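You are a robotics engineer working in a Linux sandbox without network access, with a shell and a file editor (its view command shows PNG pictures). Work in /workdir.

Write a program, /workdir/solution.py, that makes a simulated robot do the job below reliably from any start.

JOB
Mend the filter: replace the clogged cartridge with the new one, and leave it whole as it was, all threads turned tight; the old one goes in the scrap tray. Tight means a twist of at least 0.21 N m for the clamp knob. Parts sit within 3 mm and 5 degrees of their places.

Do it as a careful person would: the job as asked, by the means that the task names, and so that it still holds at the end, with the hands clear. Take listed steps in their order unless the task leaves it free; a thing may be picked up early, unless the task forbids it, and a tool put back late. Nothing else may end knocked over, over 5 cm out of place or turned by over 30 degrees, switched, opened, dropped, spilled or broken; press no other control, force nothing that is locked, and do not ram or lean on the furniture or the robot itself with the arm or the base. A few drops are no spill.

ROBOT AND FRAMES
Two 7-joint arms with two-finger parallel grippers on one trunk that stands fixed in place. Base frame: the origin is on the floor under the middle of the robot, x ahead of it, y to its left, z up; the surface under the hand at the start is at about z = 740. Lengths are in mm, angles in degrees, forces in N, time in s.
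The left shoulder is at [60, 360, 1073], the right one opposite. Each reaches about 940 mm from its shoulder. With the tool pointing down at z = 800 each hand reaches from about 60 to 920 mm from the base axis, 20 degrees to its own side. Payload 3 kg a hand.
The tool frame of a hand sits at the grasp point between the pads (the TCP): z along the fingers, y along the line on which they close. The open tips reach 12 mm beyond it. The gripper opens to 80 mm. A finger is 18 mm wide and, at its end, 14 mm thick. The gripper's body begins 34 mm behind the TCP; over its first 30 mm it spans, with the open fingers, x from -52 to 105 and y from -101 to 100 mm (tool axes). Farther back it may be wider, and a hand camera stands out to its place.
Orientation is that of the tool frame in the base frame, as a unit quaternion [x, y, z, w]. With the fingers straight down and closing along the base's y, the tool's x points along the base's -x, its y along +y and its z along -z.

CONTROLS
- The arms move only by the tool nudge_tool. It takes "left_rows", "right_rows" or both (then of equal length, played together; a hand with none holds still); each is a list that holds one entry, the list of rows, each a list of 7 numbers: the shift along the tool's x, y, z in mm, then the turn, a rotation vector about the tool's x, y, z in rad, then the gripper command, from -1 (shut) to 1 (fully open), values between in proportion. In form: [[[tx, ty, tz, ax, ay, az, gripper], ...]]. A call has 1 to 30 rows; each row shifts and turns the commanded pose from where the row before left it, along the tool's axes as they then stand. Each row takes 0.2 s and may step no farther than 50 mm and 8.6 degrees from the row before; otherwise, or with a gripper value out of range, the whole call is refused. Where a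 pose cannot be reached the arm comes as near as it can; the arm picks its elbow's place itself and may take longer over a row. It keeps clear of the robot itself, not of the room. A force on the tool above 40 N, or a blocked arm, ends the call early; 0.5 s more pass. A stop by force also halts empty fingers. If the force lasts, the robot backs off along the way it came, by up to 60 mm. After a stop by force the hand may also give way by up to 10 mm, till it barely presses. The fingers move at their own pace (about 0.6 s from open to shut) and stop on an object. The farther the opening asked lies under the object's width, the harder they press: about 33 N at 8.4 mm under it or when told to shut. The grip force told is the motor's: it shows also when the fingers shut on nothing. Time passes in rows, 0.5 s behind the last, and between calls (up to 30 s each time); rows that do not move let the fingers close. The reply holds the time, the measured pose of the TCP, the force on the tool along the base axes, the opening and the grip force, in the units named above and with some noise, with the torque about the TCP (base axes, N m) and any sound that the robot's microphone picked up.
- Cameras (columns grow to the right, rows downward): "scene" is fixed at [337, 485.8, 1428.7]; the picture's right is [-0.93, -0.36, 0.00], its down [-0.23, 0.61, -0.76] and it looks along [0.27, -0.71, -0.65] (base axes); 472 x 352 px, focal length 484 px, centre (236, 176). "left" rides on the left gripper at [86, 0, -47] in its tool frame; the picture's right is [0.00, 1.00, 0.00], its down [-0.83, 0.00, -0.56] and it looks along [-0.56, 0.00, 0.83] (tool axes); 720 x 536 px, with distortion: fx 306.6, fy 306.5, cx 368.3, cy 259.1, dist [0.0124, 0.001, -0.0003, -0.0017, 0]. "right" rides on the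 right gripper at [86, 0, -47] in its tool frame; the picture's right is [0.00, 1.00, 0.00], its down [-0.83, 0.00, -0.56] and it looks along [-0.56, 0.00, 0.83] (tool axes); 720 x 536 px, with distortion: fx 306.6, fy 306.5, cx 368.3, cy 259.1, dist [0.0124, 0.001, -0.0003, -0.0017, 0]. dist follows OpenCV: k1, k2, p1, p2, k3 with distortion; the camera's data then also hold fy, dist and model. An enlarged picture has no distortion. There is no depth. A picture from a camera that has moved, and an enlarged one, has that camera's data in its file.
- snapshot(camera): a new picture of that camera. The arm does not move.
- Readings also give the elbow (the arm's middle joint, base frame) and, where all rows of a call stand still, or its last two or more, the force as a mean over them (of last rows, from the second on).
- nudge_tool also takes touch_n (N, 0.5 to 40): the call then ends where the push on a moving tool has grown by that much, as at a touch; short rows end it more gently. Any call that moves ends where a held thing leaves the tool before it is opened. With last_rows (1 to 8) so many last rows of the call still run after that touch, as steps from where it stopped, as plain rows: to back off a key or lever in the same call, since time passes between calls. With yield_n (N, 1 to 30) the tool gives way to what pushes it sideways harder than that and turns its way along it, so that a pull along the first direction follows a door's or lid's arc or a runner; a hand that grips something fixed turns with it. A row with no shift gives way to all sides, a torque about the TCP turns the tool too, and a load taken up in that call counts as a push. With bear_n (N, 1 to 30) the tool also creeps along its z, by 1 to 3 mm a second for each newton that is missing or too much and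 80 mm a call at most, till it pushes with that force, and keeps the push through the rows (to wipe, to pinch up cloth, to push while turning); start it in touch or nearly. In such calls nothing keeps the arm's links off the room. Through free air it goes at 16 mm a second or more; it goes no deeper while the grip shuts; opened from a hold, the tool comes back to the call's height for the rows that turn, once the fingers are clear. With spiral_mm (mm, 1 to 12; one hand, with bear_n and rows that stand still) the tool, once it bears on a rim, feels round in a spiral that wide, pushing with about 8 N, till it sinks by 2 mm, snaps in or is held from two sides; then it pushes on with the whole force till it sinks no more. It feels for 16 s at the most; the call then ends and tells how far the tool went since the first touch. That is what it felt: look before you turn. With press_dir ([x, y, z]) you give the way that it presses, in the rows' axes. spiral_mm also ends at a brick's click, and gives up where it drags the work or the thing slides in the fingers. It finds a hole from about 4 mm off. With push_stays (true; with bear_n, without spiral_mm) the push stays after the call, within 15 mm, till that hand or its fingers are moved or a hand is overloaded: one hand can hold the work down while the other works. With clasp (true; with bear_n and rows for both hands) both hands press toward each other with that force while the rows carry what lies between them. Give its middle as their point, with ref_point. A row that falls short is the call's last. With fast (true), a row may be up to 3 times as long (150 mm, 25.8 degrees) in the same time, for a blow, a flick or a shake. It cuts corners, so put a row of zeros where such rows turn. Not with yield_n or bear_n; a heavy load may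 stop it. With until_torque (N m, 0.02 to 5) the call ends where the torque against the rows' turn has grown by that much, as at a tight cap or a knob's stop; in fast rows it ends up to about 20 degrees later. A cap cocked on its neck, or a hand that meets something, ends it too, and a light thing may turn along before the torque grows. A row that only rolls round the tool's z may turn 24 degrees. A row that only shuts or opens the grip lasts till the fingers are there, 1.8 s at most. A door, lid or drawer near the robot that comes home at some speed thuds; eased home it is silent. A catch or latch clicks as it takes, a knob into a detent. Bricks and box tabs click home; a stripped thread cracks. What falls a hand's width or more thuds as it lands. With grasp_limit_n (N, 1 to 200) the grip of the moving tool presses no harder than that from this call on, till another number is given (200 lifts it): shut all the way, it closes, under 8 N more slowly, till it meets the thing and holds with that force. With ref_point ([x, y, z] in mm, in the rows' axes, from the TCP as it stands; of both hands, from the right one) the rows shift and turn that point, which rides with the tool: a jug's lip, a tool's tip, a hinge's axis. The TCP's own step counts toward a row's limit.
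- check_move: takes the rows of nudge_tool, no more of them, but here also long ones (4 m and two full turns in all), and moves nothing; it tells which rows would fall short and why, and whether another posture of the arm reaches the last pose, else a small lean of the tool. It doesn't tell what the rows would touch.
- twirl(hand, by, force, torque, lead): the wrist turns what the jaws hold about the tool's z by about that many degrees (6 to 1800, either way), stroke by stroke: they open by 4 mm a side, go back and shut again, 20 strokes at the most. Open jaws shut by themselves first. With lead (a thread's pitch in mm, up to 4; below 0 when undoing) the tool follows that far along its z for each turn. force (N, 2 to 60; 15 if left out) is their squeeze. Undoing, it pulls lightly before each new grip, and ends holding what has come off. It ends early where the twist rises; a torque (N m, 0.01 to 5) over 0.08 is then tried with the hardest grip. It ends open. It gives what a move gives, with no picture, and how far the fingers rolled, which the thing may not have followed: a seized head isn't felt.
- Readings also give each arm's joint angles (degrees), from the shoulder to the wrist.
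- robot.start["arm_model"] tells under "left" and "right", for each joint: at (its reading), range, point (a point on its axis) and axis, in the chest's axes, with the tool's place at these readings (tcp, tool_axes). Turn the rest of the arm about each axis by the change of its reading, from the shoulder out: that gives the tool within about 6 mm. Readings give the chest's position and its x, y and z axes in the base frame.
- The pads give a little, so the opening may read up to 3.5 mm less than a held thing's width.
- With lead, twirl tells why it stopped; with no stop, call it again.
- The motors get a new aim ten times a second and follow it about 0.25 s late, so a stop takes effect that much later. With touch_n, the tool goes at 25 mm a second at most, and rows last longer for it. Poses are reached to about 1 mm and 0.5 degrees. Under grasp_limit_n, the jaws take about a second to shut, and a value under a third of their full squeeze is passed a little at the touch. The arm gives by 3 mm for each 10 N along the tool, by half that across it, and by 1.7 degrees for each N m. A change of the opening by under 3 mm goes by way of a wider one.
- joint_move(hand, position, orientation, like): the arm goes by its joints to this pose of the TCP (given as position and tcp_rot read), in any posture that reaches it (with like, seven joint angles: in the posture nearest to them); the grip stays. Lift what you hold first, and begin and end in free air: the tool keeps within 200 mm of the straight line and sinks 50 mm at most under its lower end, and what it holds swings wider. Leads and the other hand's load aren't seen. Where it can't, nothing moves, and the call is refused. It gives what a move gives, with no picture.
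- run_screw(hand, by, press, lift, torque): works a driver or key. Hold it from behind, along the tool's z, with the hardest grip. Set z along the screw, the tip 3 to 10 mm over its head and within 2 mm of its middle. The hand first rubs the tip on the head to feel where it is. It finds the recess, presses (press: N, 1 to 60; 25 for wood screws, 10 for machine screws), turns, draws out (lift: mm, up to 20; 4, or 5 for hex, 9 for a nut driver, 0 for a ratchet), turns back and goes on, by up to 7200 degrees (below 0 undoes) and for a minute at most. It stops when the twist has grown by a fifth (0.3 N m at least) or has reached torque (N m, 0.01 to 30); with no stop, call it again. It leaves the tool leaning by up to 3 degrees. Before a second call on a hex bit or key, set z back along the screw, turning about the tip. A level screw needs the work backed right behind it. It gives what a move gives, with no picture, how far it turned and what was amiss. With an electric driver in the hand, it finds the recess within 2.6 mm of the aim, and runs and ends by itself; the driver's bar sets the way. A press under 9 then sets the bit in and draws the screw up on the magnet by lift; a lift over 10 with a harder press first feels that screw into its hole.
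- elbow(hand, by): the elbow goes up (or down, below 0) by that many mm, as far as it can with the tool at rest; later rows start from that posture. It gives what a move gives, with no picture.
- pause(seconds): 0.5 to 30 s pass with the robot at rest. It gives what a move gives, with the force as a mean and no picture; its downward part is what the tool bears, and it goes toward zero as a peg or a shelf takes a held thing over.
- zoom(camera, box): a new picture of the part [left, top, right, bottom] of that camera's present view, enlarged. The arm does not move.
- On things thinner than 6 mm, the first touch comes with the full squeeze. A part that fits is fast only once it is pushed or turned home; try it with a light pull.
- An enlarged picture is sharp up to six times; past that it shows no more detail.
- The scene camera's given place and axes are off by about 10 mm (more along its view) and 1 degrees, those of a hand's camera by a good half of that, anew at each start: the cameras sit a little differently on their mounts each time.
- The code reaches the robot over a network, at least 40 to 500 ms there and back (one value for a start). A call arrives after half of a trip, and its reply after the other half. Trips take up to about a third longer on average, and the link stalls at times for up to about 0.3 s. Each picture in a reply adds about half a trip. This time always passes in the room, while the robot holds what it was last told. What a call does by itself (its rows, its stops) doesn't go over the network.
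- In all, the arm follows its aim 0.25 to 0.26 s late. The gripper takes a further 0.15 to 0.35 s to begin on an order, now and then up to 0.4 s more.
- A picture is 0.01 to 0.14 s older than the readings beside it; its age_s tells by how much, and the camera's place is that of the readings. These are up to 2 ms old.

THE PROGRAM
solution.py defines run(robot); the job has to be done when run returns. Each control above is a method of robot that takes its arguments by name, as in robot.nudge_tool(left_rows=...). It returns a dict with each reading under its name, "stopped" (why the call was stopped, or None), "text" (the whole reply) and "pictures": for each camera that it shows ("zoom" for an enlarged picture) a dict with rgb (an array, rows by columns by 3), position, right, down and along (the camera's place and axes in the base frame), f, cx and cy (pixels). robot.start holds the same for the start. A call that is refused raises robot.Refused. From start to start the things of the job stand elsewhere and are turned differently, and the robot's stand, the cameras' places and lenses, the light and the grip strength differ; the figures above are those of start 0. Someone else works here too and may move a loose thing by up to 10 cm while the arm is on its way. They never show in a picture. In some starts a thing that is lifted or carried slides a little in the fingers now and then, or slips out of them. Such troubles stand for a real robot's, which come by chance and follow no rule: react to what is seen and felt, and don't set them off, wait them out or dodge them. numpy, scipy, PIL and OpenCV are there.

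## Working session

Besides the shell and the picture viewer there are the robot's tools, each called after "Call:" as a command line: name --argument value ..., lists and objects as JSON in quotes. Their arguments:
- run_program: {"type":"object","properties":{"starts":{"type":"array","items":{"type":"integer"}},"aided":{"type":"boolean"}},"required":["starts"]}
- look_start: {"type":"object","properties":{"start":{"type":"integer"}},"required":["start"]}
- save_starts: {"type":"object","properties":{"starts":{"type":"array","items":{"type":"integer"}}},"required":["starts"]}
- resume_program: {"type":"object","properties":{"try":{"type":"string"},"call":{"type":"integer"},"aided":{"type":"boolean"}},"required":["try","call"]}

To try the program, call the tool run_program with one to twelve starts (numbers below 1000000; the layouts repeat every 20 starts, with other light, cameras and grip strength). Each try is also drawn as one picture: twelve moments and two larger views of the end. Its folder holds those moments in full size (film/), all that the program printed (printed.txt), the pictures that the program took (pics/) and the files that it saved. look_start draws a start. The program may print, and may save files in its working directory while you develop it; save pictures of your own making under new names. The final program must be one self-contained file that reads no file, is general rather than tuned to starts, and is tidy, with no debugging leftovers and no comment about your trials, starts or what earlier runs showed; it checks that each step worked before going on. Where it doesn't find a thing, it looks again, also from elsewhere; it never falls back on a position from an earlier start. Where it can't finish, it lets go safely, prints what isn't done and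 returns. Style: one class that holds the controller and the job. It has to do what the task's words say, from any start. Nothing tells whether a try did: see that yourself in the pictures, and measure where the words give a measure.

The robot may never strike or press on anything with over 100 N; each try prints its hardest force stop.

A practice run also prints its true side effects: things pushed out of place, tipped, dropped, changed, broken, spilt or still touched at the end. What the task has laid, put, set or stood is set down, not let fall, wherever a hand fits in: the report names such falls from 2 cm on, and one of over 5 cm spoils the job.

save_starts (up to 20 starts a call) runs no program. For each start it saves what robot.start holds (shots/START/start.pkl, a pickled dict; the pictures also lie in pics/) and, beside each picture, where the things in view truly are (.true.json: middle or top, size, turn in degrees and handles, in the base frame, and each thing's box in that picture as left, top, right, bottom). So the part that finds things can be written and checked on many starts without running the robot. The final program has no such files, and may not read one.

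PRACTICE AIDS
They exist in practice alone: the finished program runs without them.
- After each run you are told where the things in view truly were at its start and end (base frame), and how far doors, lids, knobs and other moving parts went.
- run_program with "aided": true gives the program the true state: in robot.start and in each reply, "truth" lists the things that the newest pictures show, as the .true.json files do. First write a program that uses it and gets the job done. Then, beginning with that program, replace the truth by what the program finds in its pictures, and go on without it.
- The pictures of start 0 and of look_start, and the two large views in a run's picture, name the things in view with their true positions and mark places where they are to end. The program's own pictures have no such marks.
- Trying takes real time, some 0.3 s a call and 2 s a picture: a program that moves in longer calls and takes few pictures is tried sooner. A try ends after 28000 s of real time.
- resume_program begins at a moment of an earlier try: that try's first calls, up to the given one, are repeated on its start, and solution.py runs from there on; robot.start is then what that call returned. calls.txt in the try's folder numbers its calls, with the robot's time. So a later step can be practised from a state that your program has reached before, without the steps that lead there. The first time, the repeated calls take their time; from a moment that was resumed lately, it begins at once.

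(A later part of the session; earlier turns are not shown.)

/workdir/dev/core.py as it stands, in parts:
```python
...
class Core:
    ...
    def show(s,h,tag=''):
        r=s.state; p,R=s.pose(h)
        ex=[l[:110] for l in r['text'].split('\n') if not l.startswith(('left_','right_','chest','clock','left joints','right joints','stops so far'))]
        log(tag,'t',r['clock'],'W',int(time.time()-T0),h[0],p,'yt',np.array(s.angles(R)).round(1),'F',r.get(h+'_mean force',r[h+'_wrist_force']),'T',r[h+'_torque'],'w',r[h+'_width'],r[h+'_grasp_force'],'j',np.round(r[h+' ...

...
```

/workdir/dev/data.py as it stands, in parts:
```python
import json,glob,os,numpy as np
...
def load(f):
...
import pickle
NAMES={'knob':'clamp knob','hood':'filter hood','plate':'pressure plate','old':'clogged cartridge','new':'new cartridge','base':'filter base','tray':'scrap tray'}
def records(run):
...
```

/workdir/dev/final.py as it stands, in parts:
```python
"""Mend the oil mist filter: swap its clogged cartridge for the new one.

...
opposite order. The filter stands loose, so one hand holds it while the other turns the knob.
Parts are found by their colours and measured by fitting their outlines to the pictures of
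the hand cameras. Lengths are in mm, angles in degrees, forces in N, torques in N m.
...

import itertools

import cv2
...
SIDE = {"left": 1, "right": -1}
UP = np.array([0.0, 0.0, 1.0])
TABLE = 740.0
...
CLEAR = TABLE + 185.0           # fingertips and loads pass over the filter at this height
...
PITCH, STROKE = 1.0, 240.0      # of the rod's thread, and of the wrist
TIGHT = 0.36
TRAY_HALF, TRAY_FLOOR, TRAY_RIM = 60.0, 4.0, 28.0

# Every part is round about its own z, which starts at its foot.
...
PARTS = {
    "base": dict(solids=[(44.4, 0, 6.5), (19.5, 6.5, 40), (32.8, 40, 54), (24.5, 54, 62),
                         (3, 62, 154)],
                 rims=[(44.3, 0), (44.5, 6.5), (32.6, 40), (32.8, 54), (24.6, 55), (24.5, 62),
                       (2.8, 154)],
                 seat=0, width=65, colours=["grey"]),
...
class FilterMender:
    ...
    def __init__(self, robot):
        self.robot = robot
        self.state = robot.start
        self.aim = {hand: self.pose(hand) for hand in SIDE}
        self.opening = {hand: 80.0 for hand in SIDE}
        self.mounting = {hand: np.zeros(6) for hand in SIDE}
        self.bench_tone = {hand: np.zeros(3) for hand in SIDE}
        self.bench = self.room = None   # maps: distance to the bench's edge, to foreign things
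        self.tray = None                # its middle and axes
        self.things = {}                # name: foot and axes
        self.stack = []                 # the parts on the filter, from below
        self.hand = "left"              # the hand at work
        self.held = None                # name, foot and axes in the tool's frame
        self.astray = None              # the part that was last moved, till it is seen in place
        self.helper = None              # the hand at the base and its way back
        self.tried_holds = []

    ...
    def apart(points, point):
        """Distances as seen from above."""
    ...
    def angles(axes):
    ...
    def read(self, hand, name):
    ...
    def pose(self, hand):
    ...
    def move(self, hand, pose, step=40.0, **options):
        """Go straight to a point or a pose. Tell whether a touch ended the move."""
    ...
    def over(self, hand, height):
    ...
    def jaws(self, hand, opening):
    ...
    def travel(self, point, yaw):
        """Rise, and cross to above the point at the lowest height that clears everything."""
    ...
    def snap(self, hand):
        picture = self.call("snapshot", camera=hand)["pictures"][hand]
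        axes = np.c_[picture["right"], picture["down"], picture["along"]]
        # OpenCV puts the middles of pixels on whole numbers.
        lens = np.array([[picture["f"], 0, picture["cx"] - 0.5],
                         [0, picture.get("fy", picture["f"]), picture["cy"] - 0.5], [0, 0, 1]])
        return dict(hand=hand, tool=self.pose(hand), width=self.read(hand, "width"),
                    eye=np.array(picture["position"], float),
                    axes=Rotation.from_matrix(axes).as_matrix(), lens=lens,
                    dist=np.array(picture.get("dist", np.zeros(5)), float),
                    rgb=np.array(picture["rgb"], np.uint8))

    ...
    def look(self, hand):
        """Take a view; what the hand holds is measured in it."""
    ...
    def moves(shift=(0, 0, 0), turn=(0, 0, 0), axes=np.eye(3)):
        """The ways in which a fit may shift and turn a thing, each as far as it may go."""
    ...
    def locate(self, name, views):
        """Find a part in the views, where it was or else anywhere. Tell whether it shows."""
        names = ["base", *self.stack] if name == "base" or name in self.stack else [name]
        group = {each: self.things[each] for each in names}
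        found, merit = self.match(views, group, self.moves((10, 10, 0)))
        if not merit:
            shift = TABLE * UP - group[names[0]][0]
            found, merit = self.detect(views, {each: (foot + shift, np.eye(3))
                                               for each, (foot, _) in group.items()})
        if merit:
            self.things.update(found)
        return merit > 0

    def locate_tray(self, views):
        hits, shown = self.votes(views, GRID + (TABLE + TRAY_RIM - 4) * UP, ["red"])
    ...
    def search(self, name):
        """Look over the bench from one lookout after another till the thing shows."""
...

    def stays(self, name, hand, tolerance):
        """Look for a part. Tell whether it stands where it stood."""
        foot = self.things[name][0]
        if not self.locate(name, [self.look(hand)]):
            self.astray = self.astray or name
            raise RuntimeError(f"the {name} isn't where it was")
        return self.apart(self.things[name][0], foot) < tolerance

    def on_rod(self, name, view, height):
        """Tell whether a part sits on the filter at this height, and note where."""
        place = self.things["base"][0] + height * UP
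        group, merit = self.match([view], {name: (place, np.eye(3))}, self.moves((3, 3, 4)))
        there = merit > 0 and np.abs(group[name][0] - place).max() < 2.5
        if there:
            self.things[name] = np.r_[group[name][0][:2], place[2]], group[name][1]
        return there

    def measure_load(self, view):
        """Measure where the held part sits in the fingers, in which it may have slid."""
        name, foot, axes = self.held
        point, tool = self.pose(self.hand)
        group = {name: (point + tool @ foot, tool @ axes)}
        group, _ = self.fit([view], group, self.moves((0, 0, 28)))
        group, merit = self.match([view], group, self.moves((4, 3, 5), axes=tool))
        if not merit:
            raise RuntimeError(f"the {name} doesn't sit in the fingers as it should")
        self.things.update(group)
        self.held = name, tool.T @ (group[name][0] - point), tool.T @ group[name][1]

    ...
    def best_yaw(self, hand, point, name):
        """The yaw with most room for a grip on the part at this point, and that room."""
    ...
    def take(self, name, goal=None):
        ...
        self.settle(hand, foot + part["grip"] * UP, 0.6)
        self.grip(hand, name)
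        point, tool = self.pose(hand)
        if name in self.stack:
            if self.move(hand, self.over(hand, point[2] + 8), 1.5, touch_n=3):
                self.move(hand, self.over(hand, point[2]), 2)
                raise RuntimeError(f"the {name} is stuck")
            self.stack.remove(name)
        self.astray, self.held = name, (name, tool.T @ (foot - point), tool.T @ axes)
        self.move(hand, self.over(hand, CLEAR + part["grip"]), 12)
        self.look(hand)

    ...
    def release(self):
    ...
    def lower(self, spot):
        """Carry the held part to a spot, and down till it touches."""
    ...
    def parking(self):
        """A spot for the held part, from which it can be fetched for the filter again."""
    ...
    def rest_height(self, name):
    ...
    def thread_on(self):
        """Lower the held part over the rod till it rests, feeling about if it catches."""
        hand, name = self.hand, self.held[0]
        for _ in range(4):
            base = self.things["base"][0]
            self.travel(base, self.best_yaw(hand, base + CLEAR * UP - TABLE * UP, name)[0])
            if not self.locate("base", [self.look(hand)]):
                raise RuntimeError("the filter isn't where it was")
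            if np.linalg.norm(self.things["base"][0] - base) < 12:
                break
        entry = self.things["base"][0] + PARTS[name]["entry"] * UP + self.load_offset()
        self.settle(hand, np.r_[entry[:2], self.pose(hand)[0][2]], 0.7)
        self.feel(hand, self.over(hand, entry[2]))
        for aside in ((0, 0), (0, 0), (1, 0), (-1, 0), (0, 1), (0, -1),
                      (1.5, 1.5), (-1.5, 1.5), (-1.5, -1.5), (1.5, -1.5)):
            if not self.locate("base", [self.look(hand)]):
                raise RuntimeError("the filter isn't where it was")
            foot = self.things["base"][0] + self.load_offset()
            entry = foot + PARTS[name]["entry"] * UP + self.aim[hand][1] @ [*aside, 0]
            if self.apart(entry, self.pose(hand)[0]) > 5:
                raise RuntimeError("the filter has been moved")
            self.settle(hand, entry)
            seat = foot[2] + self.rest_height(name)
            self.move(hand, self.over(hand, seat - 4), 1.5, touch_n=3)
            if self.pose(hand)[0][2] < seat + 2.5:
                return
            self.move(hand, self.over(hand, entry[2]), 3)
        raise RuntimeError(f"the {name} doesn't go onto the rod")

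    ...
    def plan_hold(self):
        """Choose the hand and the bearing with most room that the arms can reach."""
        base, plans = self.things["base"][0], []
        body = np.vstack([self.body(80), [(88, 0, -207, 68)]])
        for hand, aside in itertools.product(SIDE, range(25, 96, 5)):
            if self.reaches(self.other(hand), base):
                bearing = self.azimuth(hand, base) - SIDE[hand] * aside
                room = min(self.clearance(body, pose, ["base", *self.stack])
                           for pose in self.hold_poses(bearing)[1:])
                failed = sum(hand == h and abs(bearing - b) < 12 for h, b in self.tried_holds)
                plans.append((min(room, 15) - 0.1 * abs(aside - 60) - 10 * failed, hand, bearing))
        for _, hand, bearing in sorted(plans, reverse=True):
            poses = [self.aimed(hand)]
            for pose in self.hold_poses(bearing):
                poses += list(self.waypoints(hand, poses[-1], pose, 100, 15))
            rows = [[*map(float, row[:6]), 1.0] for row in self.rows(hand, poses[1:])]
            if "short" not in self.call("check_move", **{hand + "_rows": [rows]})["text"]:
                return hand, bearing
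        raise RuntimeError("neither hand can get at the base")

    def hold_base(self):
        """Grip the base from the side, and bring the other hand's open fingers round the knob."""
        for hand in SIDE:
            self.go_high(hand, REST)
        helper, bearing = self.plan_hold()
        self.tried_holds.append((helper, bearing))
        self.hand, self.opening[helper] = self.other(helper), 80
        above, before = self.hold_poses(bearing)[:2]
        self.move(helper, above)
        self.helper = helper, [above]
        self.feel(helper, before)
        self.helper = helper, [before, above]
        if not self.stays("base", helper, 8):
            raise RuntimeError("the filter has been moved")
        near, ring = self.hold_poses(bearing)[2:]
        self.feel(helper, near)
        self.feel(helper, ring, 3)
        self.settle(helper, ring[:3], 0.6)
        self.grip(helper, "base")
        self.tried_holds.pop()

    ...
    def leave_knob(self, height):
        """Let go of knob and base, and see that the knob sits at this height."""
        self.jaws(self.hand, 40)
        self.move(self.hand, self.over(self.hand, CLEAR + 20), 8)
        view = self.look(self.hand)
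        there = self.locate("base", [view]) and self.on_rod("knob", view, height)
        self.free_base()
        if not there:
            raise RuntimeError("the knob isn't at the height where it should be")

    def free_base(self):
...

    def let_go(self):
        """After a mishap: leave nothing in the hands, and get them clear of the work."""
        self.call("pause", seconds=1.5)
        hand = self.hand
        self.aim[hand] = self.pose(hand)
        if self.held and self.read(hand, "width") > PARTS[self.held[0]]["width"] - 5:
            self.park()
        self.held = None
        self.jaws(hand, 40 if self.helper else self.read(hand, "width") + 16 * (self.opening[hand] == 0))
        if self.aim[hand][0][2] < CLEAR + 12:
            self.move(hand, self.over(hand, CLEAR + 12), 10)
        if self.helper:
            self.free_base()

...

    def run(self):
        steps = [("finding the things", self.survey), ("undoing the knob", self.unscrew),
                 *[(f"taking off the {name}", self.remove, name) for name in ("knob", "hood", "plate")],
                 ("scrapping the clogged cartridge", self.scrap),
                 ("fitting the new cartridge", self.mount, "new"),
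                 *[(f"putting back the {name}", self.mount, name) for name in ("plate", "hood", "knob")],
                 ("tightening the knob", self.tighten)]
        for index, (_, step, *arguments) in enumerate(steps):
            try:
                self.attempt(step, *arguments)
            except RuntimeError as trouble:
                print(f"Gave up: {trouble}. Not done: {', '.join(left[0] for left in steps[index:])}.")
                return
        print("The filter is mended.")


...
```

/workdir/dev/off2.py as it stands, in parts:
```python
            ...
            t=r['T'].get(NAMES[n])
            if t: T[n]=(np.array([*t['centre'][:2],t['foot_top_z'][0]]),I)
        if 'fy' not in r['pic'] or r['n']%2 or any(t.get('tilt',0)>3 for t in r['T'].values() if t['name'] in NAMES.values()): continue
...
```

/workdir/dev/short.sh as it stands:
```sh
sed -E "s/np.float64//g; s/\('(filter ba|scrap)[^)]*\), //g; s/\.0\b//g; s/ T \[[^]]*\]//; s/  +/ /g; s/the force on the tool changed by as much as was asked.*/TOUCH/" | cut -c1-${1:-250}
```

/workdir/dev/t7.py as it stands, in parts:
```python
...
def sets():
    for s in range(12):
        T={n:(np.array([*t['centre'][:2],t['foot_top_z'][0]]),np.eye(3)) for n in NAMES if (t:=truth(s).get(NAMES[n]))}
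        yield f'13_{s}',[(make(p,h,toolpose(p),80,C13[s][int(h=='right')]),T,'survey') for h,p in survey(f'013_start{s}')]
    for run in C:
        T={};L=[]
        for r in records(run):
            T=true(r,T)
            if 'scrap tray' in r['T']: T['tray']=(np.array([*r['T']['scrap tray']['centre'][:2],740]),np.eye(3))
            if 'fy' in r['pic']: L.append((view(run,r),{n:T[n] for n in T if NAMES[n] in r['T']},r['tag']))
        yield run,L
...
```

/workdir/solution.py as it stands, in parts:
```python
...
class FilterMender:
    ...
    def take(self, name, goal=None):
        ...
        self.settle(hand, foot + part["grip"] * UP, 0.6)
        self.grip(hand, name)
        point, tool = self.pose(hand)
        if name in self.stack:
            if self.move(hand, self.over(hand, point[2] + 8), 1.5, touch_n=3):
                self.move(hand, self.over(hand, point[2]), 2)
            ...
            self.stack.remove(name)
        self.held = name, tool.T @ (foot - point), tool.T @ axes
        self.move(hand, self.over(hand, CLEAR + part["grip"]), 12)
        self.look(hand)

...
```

```bash
cd /workdir/dev && python3 - <<'E'
s=open('final.py').read()
def rep(a,b,n=1):
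    global s
    assert s.count(a)==n,(a,s.count(a))
    s=s.replace(a,b)
def between(a,b,new):
    global s
    i=s.index(a); j=s.index(b,i)
    s=s[:i]+new+s[j:]
rep('''        self.astray = None              # the part that was last moved, till it is seen in place
''','''        self.astray = set()             # things that have yet to be seen in their places
''')
between('''    def stays(self''','''    def on_rod(''','''    def sight(self, name, hand):
        """Look at a part or the filter, and tell how far it is from where it was thought to be."""
        foot = self.things[name][0]
        if not self.locate(name, [self.look(hand)]):
            self.astray.add("base" if name in self.stack else name)
            raise RuntimeError(f"the {name} isn't where it was")
        return self.apart(self.things[name][0], foot)

''')
rep('''        if merit:
            self.things.update(found)
        return merit > 0
''','''        if merit:
            self.things.update(found)
            self.astray.discard(name)
        return merit > 0
''')
rep('''            if not self.locate(name, [self.look(hand)]):
                self.search(name)
            elif np.linalg.norm(self.things[name][0] - foot) < 12:
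                break
        else:
            raise RuntimeError(f"the {name} isn't where it seemed to be")
''','''            if self.sight(name, hand) < 12:
                break
        else:
            raise RuntimeError(f"the {name} doesn't stand still")
''')
rep('''        self.astray, self.held = name, (name, tool.T @ (foot - point), tool.T @ axes)
''','''        self.held = name, tool.T @ (foot - point), tool.T @ axes
        self.astray.add(name)
''')
rep('''        if not self.locate(name, [self.look(hand)]):
            raise RuntimeError(f"the {name} doesn't stand where it was put")
        self.astray = None
''','''        self.sight(name, hand)
''')
rep('''            if not self.locate("base", [self.look(hand)]):
                raise RuntimeError("the filter isn't where it was")
            if np.linalg.norm(self.things["base"][0] - base) < 12:
                break
''','''            if self.sight("base", hand) < 12:
                break
''')
rep('''            if not self.locate("base", [self.look(hand)]):
                raise RuntimeError("the filter isn't where it was")
            foot =''','''            self.sight("base", hand)
            foot =''')
rep('''        if not self.stays("base", helper, 8):
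''','''        if self.sight("base", helper) > 8:
''')
rep('''            if not self.locate("base", [self.look(hand)]):
                raise RuntimeError("the knob doesn't show")
''','''            self.sight("base", hand)
''')
between('''    def on_rod(''','''    def measure_load(''','''    def on_rod(self, name, height):
        """Look whether a part sits on the filter at this height, and note it in the stack if so."""
        view = self.look(self.hand)
        stack, self.stack = self.stack, [each for each in self.stack if each != name]
        self.things[name] = self.things["base"][0] + height * UP, np.eye(3)
        self.locate("base", [view])
        place = self.things["base"][0] + height * UP
        group, merit = self.match([view], {name: (place, np.eye(3))}, self.moves((3, 3, 4)))
        there = merit > 0 and np.abs(group[name][0] - place).max() < 2.5
        if there:
            self.things[name] = np.r_[group[name][0][:2], place[2]], group[name][1]
            self.astray.discard(name)
        self.stack = [*self.stack, name] if there else stack
        return there

''')
rep('''        view = self.look(self.hand)
        there = self.locate("base", [view]) and self.on_rod("knob", view, height)
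''','''        there = self.on_rod("knob", height)
''')
rep('''            view = self.look(self.hand)
            if not (self.locate("base", [view]) and self.on_rod(name, view, self.rest_height(name))):
                raise RuntimeError(f"the {name} doesn't sit on the filter")
            self.stack.append(name)
            self.astray = None
''','''            if not self.on_rod(name, self.rest_height(name)):
                raise RuntimeError(f"the {name} doesn't sit on the filter")
''')
between('''    def let_go(self):''','''    def run(self):''','''    # ------------------------------------------------------------------ mishaps

    def let_go(self):
        """Leave nothing in the hands, and get them clear of the work."""
        self.call("pause", seconds=1.5)
        self.aim = {hand: self.pose(hand) for hand in SIDE}
        hand = self.hand
        if self.held:
            name = self.held[0]
            if self.read(hand, "width") > PARTS[name]["width"] / 2:
                self.lower(self.parking())
            self.things[name] = np.r_[self.pose(hand)[0][:2], TABLE], np.eye(3)
            self.release()
        elif self.opening[hand] == 0:
            self.jaws(hand, 40 if self.helper else self.read(hand, "width") + 16)
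        if self.aim[hand][0][2] < CLEAR + 12:
            self.move(hand, self.over(hand, CLEAR + 12), 10)
        if self.helper:
            self.free_base()

    def recover(self):
        """Let go, and find the things that aren't known to be in their places."""
        self.let_go()
        for name in sorted(self.astray):
            base, last_seen = self.things["base"][0], self.things[name][0]
            if name != "base" and self.apart(last_seen, base) < 50:
                self.travel(base, self.best_yaw(self.hand, base + (CLEAR - TABLE) * UP, name)[0])
                if self.on_rod(name, self.rest_height(name)):
                    continue
                self.things[name] = base * [1, 1, 0] + TABLE * UP, np.eye(3)
            self.search(name)

    def attempt(self, step, *arguments):
        for mishaps in range(TRIES):
            try:
                if mishaps:
                    self.recover()
                return step(*arguments)
            except RuntimeError:
                if mishaps == TRIES - 1:
                    raise

''')
rep('''("finding the things", self.survey), ("undoing the knob", self.unscrew),
''','''("finding the things", self.survey),
''')
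rep('''            except RuntimeError as trouble:
                print(f"Gave up''','''            except RuntimeError as trouble:
                with contextlib.suppress(RuntimeError):
                    self.let_go()
                print(f"Gave up''')
rep('''import itertools
''','''import contextlib
import itertools
''')
rep('''TIGHT = 0.36
''','''TIGHT = 0.36
TRIES = 8                       # for each step
''')
open('final.py','w').write(s)
E
cat > wrap.py <<'E'


# ---- development wrapper
import time, pickle, traceback, sys
np.set_printoptions(precision=1,suppress=True,linewidth=200)
T0=time.time(); LOG=open('log.txt','w',buffering=1)
def log(*a): print(*a,file=LOG)
NAMES={'knob':'clamp knob','hood':'filter hood','plate':'pressure plate','old':'clogged cartridge','new':'new cartridge','base':'filter base','tray':'scrap tray'}
class Dev(FilterMender):
    n=0; T={}; depth=0
    def call(s,name,**k):
        s.n+=1
        r=super().call(name,**k)
        for t in r.get('truth',[]): s.T[t['name']]=dict(t,n=s.n)
        f=sys._getframe(1); who=[]
        while f and f.f_code.co_name!='attempt':
            if f.f_code.co_name not in('play','w','call','snap'): who.append(f.f_code.co_name)
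            f=f.f_back
        who='<'.join(who[:3])
        if name=='snapshot':
            h=k['camera']; p=dict(r['pictures'][h]); p.pop('rgb')
            pickle.dump(dict(hand=h,pic=p,pos=s.pose(h),width=s.read(h,'width'),truth=r.get('truth',[]),who=who,me={a:b for a,b in s.__dict__.items() if a in('things','stack','held','tray','hand','astray','mounting','bench_tone')}),open(f's{s.n:04d}.pkl','wb'))
            log(s.n,'snap',h,who); return r
        if name=='check_move': log(s.n,'check',list(k),r['text'][:150]); return r
        h=next((x for x in SIDE if x+'_rows' in k),s.hand); p,R=s.pose(h)
        ex=[l[:90] for l in r['text'].split('\n') if not l.startswith(('left_','right_','chest','clock','left joints','right joints','stops so far'))]
        ex=[e.replace('the force on the tool changed by as much as was asked','TOUCH') for e in ex]
        log(s.n,f"t{r['clock']:.0f} W{time.time()-T0:.0f}",who,h[0],p,s.angles(R).round(0),'F',np.array(r.get(h+'_mean force',r[h+'_wrist_force'])),'Tz',r[h+'_torque'][2],'w',r[h+'_width'],*ex)
        return r
    def err(s,name):
        t=s.T.get(NAMES[name])
        if not t or t['n']!=s.n: return ''
        foot=s.tray[0] if name=='tray' else s.things[name][0]
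        return 'ERR',foot-[*t['centre'][:2],t['foot_top_z'][0]],'tilt',t.get('tilt')
    def fit(s,*a):
        r=super().fit(*a); s.share=r[1]; return r
    def coloured(s,*a):
        s.col=super().coloured(*a); return s.col
    def match(s,views,group,moves,strict=False):
        r=super().match(views,group,moves,strict)
        if not strict or r[1]: log('    match',*group,'strict'*strict,round(s.share,2),round(s.col,2),'OK' if r[1] else 'NO',next(iter(r[0].values()))[0])
        return r
    def locate(s,name,views):
        r=super().locate(name,views); log('   locate',name,r,s.things[name][0],*s.err(name)); return r
    def locate_tray(s,views):
        r=super().locate_tray(views); log('   tray',r,s.tray and s.tray[0],*(s.err('tray') if r else '')); return r
    def measure_load(s,view):
        super().measure_load(view); log('   load',s.held[0],s.held[1],*s.err(s.held[0]))
    def on_rod(s,name,h):
        r=super().on_rod(name,h); log('   on_rod',name,r,s.things[name][0],*s.err(name)); return r
    def map_room(s):
        super().map_room(); pickle.dump({k:v for k,v in s.__dict__.items() if k not in('robot','state')},open('survey.pkl','wb'))
    def twist(s):
        r=super().twist(); log('   TWIST',round(r,3)); return r
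    def recover(s):
        log('RECOVER',s.astray,s.stack)
        try: super().recover()
        except RuntimeError as e: log('MISHAP in recover',e); raise
    def attempt(s,step,*a):
        def w(*a):
            log('STEP',step.__name__,*a)
            try: return step(*a)
            except RuntimeError as e: log('MISHAP',e); print('mishap:',step.__name__,*a,s.n,str(e)[:70]); raise
        return super().attempt(w,*a)
def run(robot):
    try: Dev(robot).run()
    except Exception: log(traceback.format_exc()); raise
E
cat > mk.sh <<'E'
cat /workdir/dev/final.py /workdir/dev/wrap.py > /workdir/solution.py; python3 -m pyflakes /workdir/dev/final.py 2>/dev/null; python3 -c "import ast;ast.parse(open('/workdir/solution.py').read())"
E
sh mk.sh; python3 off.py f 2>&1 | cut -c1-170; sed -n '/def take/,/def hold_poses/p' final.py
```

```text
013_start0 [0.  0.2] [-0.4 -0.4] [-0.  5.] [] [636.  -98.8] right 89 65 clear -2 8.6
013_start1 [0.9 0.5] [1.1 0.8] [-0.   2.5] [] [556.9   2.5] left -61 25 clear 19 8.7
013_start2 [ 0.2 -0.6] [ 0.2 -0.2] [-0.  0.] [] [584.2 179.4] left -54 35 clear 26 9.3
013_start3 [ 0.5 -1.3] [ 0.5 -1.2] [-0.  -2.5] [] [609.5  13.7] left -77 45 clear 22 8.5
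013_start4 [ 0.1 -0.1] [-0.1  0.3] [-0.  -2.5] [] [597.1 -64.1] left -98 60 clear 39 9.6
013_start5 [-0.  -0.9] [-0.5 -0.3] [-0.   2.5] [] [ 484.  -108.9] left -98 50 clear 16 9.2
013_start6 [ 0.5 -0.8] [ 0.9 -0.8] [-0.  -2.5] [] [606.5  55.2] left -69 40 clear 16 9.2
013_start7 [ 0.5 -0.7] [-0.  -0.8] [-0.  0.] [] [543.5  63.3] left -82 50 clear 21 10.0
013_start8 [-0.8  1.1] [-0.5 -0.1] [-0.  0.] [] [611.2 287.1] right 110 60 clear 23 10.8
013_start9 [0.4 0.4] [ 0.5 -0.1] [0. 5.] [] [623.4 -96.6] left -74 35 clear 7 11.5
013_start10 [-0.5  0.5] [-0.1 -0.3] [-0.   2.5] [] [553.5  55.5] right 115 75 clear 14 8.9
013_start11 [ 0.1 -0.1] [-0.9  0.2] [0.  2.5] [] [626.1  20.9] right 94 60 clear -2 8.0
015_start12 [0.6 0.2] [0.5 0.1] [-0.  0.] [] [537.6  73.2] left -61 30 clear 21 9.3
015_start13 [-0.6  0. ] [-1.  -0.1] [0. 0.] [] [553.4 -66. ] left -76 35 clear -2 7.6
016_start14 [0.4 0.1] [-0.4  0.5] [0. 0.] [] [621.4  43.1] right 86 50 clear -2 8.1
016_start16 [0.1 0.2] [-0.1 -0.6] [0.1 0.4] [] [544.1 151.2] right 72 25 clear 3 7.0
016_start17 [-0.1  1.4] [0.  0.8] [-0.  0.] [] [641.9 131.4] right 70 30 clear 0 7.0
016_start18 [-0.4  0.9] [0.2 0.3] [0.  2.5] [] [615.6 -92.1] left -74 35 clear 17 5.9
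016_start19 [-0.5 -0.2] [-0.7 -0.2] [-0.3 -0.6] [] [539.5  45.8] right 100 60 clear -2 6.5
014_start1 [0.8 0.6] [1.  0.9] [-0.   2.5] [] [556.8   2.6] left -61 25 clear 19 7.3
    def take(self, name, goal=None):
        """Pick a part up, if possible with a hand that also reaches the goal."""
        part = PARTS[name]
        for _ in range(5):
            foot = self.things[name][0]
            hand = max(SIDE, key=lambda hand: (
                self.reaches(hand, foot), goal is None or self.reaches(hand, goal),
                hand == self.hand))
            self.work_with(hand)
            self.opening[hand] = min(80, part["width"] + 18)
            self.travel(foot, self.best_yaw(hand, foot + part["grip"] * UP, name)[0])
            if self.sight(name, hand) < 12:
                break
        else:
            raise RuntimeError(f"the {name} doesn't stand still")
        point = self.things[name][0] + part["grip"] * UP
        self.move(hand, np.r_[point[:2], self.aim[hand][0][2]])
        self.feel(hand, point)
        found, merit = self.match([self.look(hand)], {name: self.things[name]}, self.moves((5, 5, 0)))
        if not merit:
            raise RuntimeError(f"the {name} isn't between the fingers")
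        foot, axes = found[name]
        self.settle(hand, foot + part["grip"] * UP, 0.6)
        self.grip(hand, name)
        point, tool = self.pose(hand)
        if name in self.stack:
            if self.move(hand, self.over(hand, point[2] + 8), 1.5, touch_n=3):
                self.move(hand, self.over(hand, point[2]), 2)
                raise RuntimeError(f"the {name} is stuck")
            self.stack.remove(name)
        self.held = name, tool.T @ (foot - point), tool.T @ axes
        self.astray.add(name)
        self.move(hand, self.over(hand, CLEAR + part["grip"]), 12)
        self.look(hand)

    def load_offset(self):
        """From the foot of the held part to the TCP."""
        return -self.pose(self.hand)[1] @ self.held[1]

    def release(self):
        name, self.held = self.held[0], None
        self.jaws(self.hand, PARTS[name]["width"] + 16)
        self.move(self.hand, self.over(self.hand, CLEAR + 12), 12)

    def lower(self, spot):
        """Carry the held part to a spot, and down till it touches."""
        hand, name = self.hand, self.held[0]
        self.travel(spot, self.best_yaw(hand, spot + PARTS[name]["grip"] * UP, name)[0])
        height = spot[2] + self.load_offset()[2]
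        if not self.move(hand, self.over(hand, height + 7), 5, touch_n=3):
            self.move(hand, self.over(hand, height - 5), 1.5, touch_n=3)

    def put(self, spot):
        """Set the held part down, and see that it stands."""
        hand, name = self.hand, self.held[0]
        self.lower(spot)
        self.look(hand)
        foot, axes = self.things[name]
        if abs(foot[2] - spot[2]) > 5:
            raise RuntimeError(f"the {name} didn't get down")
        self.things[name] = np.r_[foot[:2], spot[2]], axes
        self.release()
        self.sight(name, hand)

    def parking(self):
        """A spot for the held part, from which it can be fetched for the filter again."""
        alone = self.reaches(self.hand, self.things["base"][0])
        return self.free_spot(self.held[0], [self.hand] if alone else SIDE)

    def fetch(self, name, goal):
        """Take a part for a goal, passing it over the bench if no one hand reaches both."""
        self.take(name, goal)
        if not self.reaches(self.hand, goal):
            self.put(self.free_spot(name, SIDE))
            self.take(name, goal)

    def rest_height(self, name):
        return PARTS[name]["seat"] + (THREAD if name == "knob" else 0)

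    def thread_on(self):
        """Lower the held part over the rod till it rests, feeling about if it catches."""
        hand, name = self.hand, self.held[0]
        for _ in range(4):
            base = self.things["base"][0]
            self.travel(base, self.best_yaw(hand, base + CLEAR * UP - TABLE * UP, name)[0])
            if self.sight("base", hand) < 12:
                break
        entry = self.things["base"][0] + PARTS[name]["entry"] * UP + self.load_offset()
        self.settle(hand, np.r_[entry[:2], self.pose(hand)[0][2]], 0.7)
        self.feel(hand, self.over(hand, entry[2]))
        for aside in ((0, 0), (0, 0), (1, 0), (-1, 0), (0, 1), (0, -1),
                      (1.5, 1.5), (-1.5, 1.5), (-1.5, -1.5), (1.5, -1.5)):
            self.sight("base", hand)
            foot = self.things["base"][0] + self.load_offset()
            entry = foot + PARTS[name]["entry"] * UP + self.aim[hand][1] @ [*aside, 0]
            if self.apart(entry, self.pose(hand)[0]) > 5:
                raise RuntimeError("the filter has been moved")
            self.settle(hand, entry)
            seat = foot[2] + self.rest_height(name)
            self.move(hand, self.over(hand, seat - 4), 1.5, touch_n=3)
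            if self.pose(hand)[0][2] < seat + 2.5:
                return
            self.move(hand, self.over(hand, entry[2]), 3)
        raise RuntimeError(f"the {name} doesn't go onto the rod")

    # ------------------------------------------------------------------ the thread

    def hold_poses(self, bearing):
```

Call:
run_program --starts '[0,8,13,16]' --aided true

```text
start 0: the program ran to its end; ended at 1016 s after 411 calls; force stops 0; side effects: none; picture: runs/018_start0/film.png
truly, at the start (base frame, mm): filter base middle [636.0, -99.0, 817.0], turned -97.0 degrees; new cartridge middle [590.0, 101.0, 770.0], turned 17.0 degrees; filter hood middle [636.0, -99.0, 839.0], turned -97.0 degrees; clamp knob middle [636.0, -99.0, 897.0], turned -97.0 degrees; scrap top [565.0, -255.0, 744.0], turned -90.0 degrees; dropping funnel middle [552.0, -500.0, 846.0], turned -90.0 degrees; scrap tray middle [565.0, -255.0, 754.0], turned -90.0 degrees; yellow thermometer middle [630.0, -500.0, 861.0], turned -90.0 degrees; bulb condenser middle [716.0, -500.0, 850.0], turned -90.0 degrees; glassware holder middle [630.0, -500.0, 782.0], turned -90.0 degrees; leaflet middle [840.0, -16.0, 873.0], turned -88.0 degrees
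truly, at the end (base frame, mm): filter base middle [637.0, -98.0, 817.0], turned -98.0 degrees; filter hood middle [636.0, -98.0, 839.0], turned -98.0 degrees; clamp knob middle [637.0, -98.0, 897.0], turned -29.0 degrees; clogged cartridge middle [565.0, -255.0, 774.0], turned -95.0 degrees; scrap top [566.0, -254.0, 744.0], turned -90.0 degrees; dropping funnel middle [552.0, -500.0, 846.0], turned -90.0 degrees; yellow thermometer middle [630.0, -500.0, 861.0], turned -90.0 degrees; bulb condenser middle [716.0, -500.0, 850.0], turned -90.0 degrees
mishap: remove knob 31 something is in the right hand's way
mishap: scrap 170 something is in the right hand's way
The filter is mended.

start 8: the program ran to its end; ended at 798 s after 357 calls; force stops 0; side effects: none; picture: runs/018_start8/film.png
truly, at the start (base frame, mm): filter base middle [612.0, 286.0, 817.0], turned -111.0 degrees; new cartridge middle [524.0, 57.0, 770.0], turned 74.0 degrees; filter hood middle [612.0, 286.0, 839.0], turned -111.0 degrees; clamp knob middle [612.0, 286.0, 897.0], turned -111.0 degrees; scrap top [565.0, -155.0, 744.0], turned -90.0 degrees; scrap tray middle [565.0, -155.0, 754.0], turned -90.0 degrees; dropping funnel middle [552.0, -400.0, 846.0], turned -90.0 degrees; hose plug middle [355.0, 565.0, 747.0], turned -180.0 degrees
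truly, at the end (base frame, mm): filter base middle [609.0, 287.0, 817.0], turned -112.0 degrees; new cartridge middle [631.0, 221.0, 761.0], turned 115.0 degrees; pressure plate middle [621.0, 19.0, 751.0], turned -172.0 degrees; filter hood middle [652.0, 155.0, 784.0], turned -154.0 degrees; clamp knob middle [545.0, 185.0, 754.0], turned 49.0 degrees; clogged cartridge middle [567.0, -155.0, 774.0], turned -120.0 degrees; scrap top [565.0, -155.0, 744.0], turned -90.0 degrees; scrap tray middle [565.0, -155.0, 754.0], turned -90.0 degrees; yellow thermometer middle [630.0, -400.0, 861.0], turned -90.0 degrees; dropping funnel middle [552.0, -400.0, 846.0], turned -90.0 degrees; bulb condenser middle [716.0, -400.0, 850.0], turned -90.0 degrees; leaflet middle [856.0, 93.0, 873.0], turned -91.0 degrees; glassware holder middle [630.0, -400.0, 782.0], turned -90.0 degrees
mishap: remove knob 31 the right hand can't reach
mishap: remove plate 146 the left hand was stopped: stopped in row 8 (left hand): the held thin
mishap: mount new 199 the left hand was stopped: stopped in row 9 (left hand): the held thin
Gave up: the new is nowhere to be seen. Not done: fitting the new cartridge, putting back the plate, putting back the hood, putting back the knob, tightening the knob.

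start 13: the program ran to its end; ended at 714 s after 298 calls; force stops 0; side effects: none; picture: runs/018_start13/film.png
truly, at the start (base frame, mm): filter base middle [554.0, -66.0, 817.0], turned -143.0 degrees; new cartridge middle [590.0, 99.0, 770.0], turned 171.0 degrees; filter hood middle [554.0, -66.0, 839.0], turned -143.0 degrees; clamp knob middle [554.0, -66.0, 897.0], turned -143.0 degrees; scrap top [515.0, -205.0, 744.0], turned -90.0 degrees; yellow thermometer middle [580.0, -450.0, 861.0], turned -90.0 degrees; dropping funnel middle [502.0, -450.0, 846.0], turned -90.0 degrees; bulb condenser middle [666.0, -450.0, 850.0], turned -90.0 degrees; leaflet middle [744.0, -35.0, 873.0], turned -94.0 degrees; scrap tray middle [515.0, -205.0, 754.0], turned -90.0 degrees; glassware holder middle [580.0, -450.0, 782.0], turned -90.0 degrees
truly, at the end (base frame, mm): filter base middle [553.0, -65.0, 817.0], turned -140.0 degrees; new cartridge middle [590.0, 99.0, 770.0], turned 171.0 degrees; pressure plate middle [500.0, 260.0, 751.0], turned -101.0 degrees; filter hood middle [487.0, 141.0, 784.0], turned -136.0 degrees; clamp knob middle [486.0, 38.0, 754.0], turned -96.0 degrees; clogged cartridge middle [456.0, -25.0, 770.0], turned -80.0 degrees; scrap top [515.0, -205.0, 744.0], turned -90.0 degrees; scrap tray middle [515.0, -205.0, 754.0], turned -90.0 degrees; leaflet middle [744.0, -35.0, 873.0], turned -94.0 degrees; hose plug middle [305.0, 515.0, 747.0], turned -180.0 degrees; dropping funnel middle [502.0, -450.0, 846.0], turned -90.0 degrees; hose plug middle [350.0, 550.0, 747.0], turned -180.0 degrees; yellow thermometer middle [580.0, -450.0, 861.0], turned -90.0 degrees
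mishap: remove knob 97 the knob isn't where it was
mishap: scrap 149 the old doesn't sit in the fingers as it should
mishap: scrap 166 the old isn't between the fingers
mishap: scrap 182 the old doesn't sit in the fingers as it should
mishap: scrap 203 the old doesn't sit in the fingers as it should
mishap: scrap 224 the old doesn't sit in the fingers as it should
mishap: scrap 245 the old doesn't sit in the fingers as it should
mishap: scrap 269 the old doesn't sit in the fingers as it should
mishap: scrap 291 the old doesn't sit in the fingers as it should
Gave up: the old doesn't sit in the fingers as it should. Not done: scrapping the clogged cartridge, fitting the new cartridge, putting back the plate, putting back the hood, putting back the knob, tightening the knob.

start 16: the program ran to its end; ended at 1059 s after 476 calls; force stops 0; side effects: none; picture: runs/018_start16/film.png
truly, at the start (base frame, mm): filter base middle [544.0, 151.0, 817.0], turned -100.0 degrees; new cartridge middle [709.0, 201.0, 770.0], turned -10.0 degrees; filter hood middle [544.0, 151.0, 839.0], turned -100.0 degrees; clamp knob middle [544.0, 151.0, 897.0], turned -100.0 degrees; scrap top [630.0, -34.0, 744.0], turned -29.0 degrees; scrap tray middle [630.0, -34.0, 754.0], turned -29.0 degrees; hose plug middle [395.0, 545.0, 747.0], turned -180.0 degrees; leaflet middle [836.0, -57.0, 873.0], turned -90.0 degrees
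truly, at the end (base frame, mm): filter base middle [543.0, 150.0, 817.0], turned -100.0 degrees; filter hood middle [544.0, 150.0, 839.0], turned -63.0 degrees; clamp knob middle [543.0, 150.0, 897.0], turned -141.0 degrees; clogged cartridge middle [630.0, -34.0, 774.0], turned -81.0 degrees; scrap top [630.0, -34.0, 744.0], turned -29.0 degrees; dropping funnel middle [502.0, -500.0, 846.0], turned -90.0 degrees; yellow thermometer middle [580.0, -500.0, 861.0], turned -90.0 degrees; bulb condenser middle [666.0, -500.0, 850.0], turned -90.0 degrees; glassware holder middle [580.0, -500.0, 782.0], turned -90.0 degrees
mishap: mount plate 292 the plate doesn't go onto the rod
mishap: mount hood 336 the hood isn't between the fingers
The filter is mended.
```

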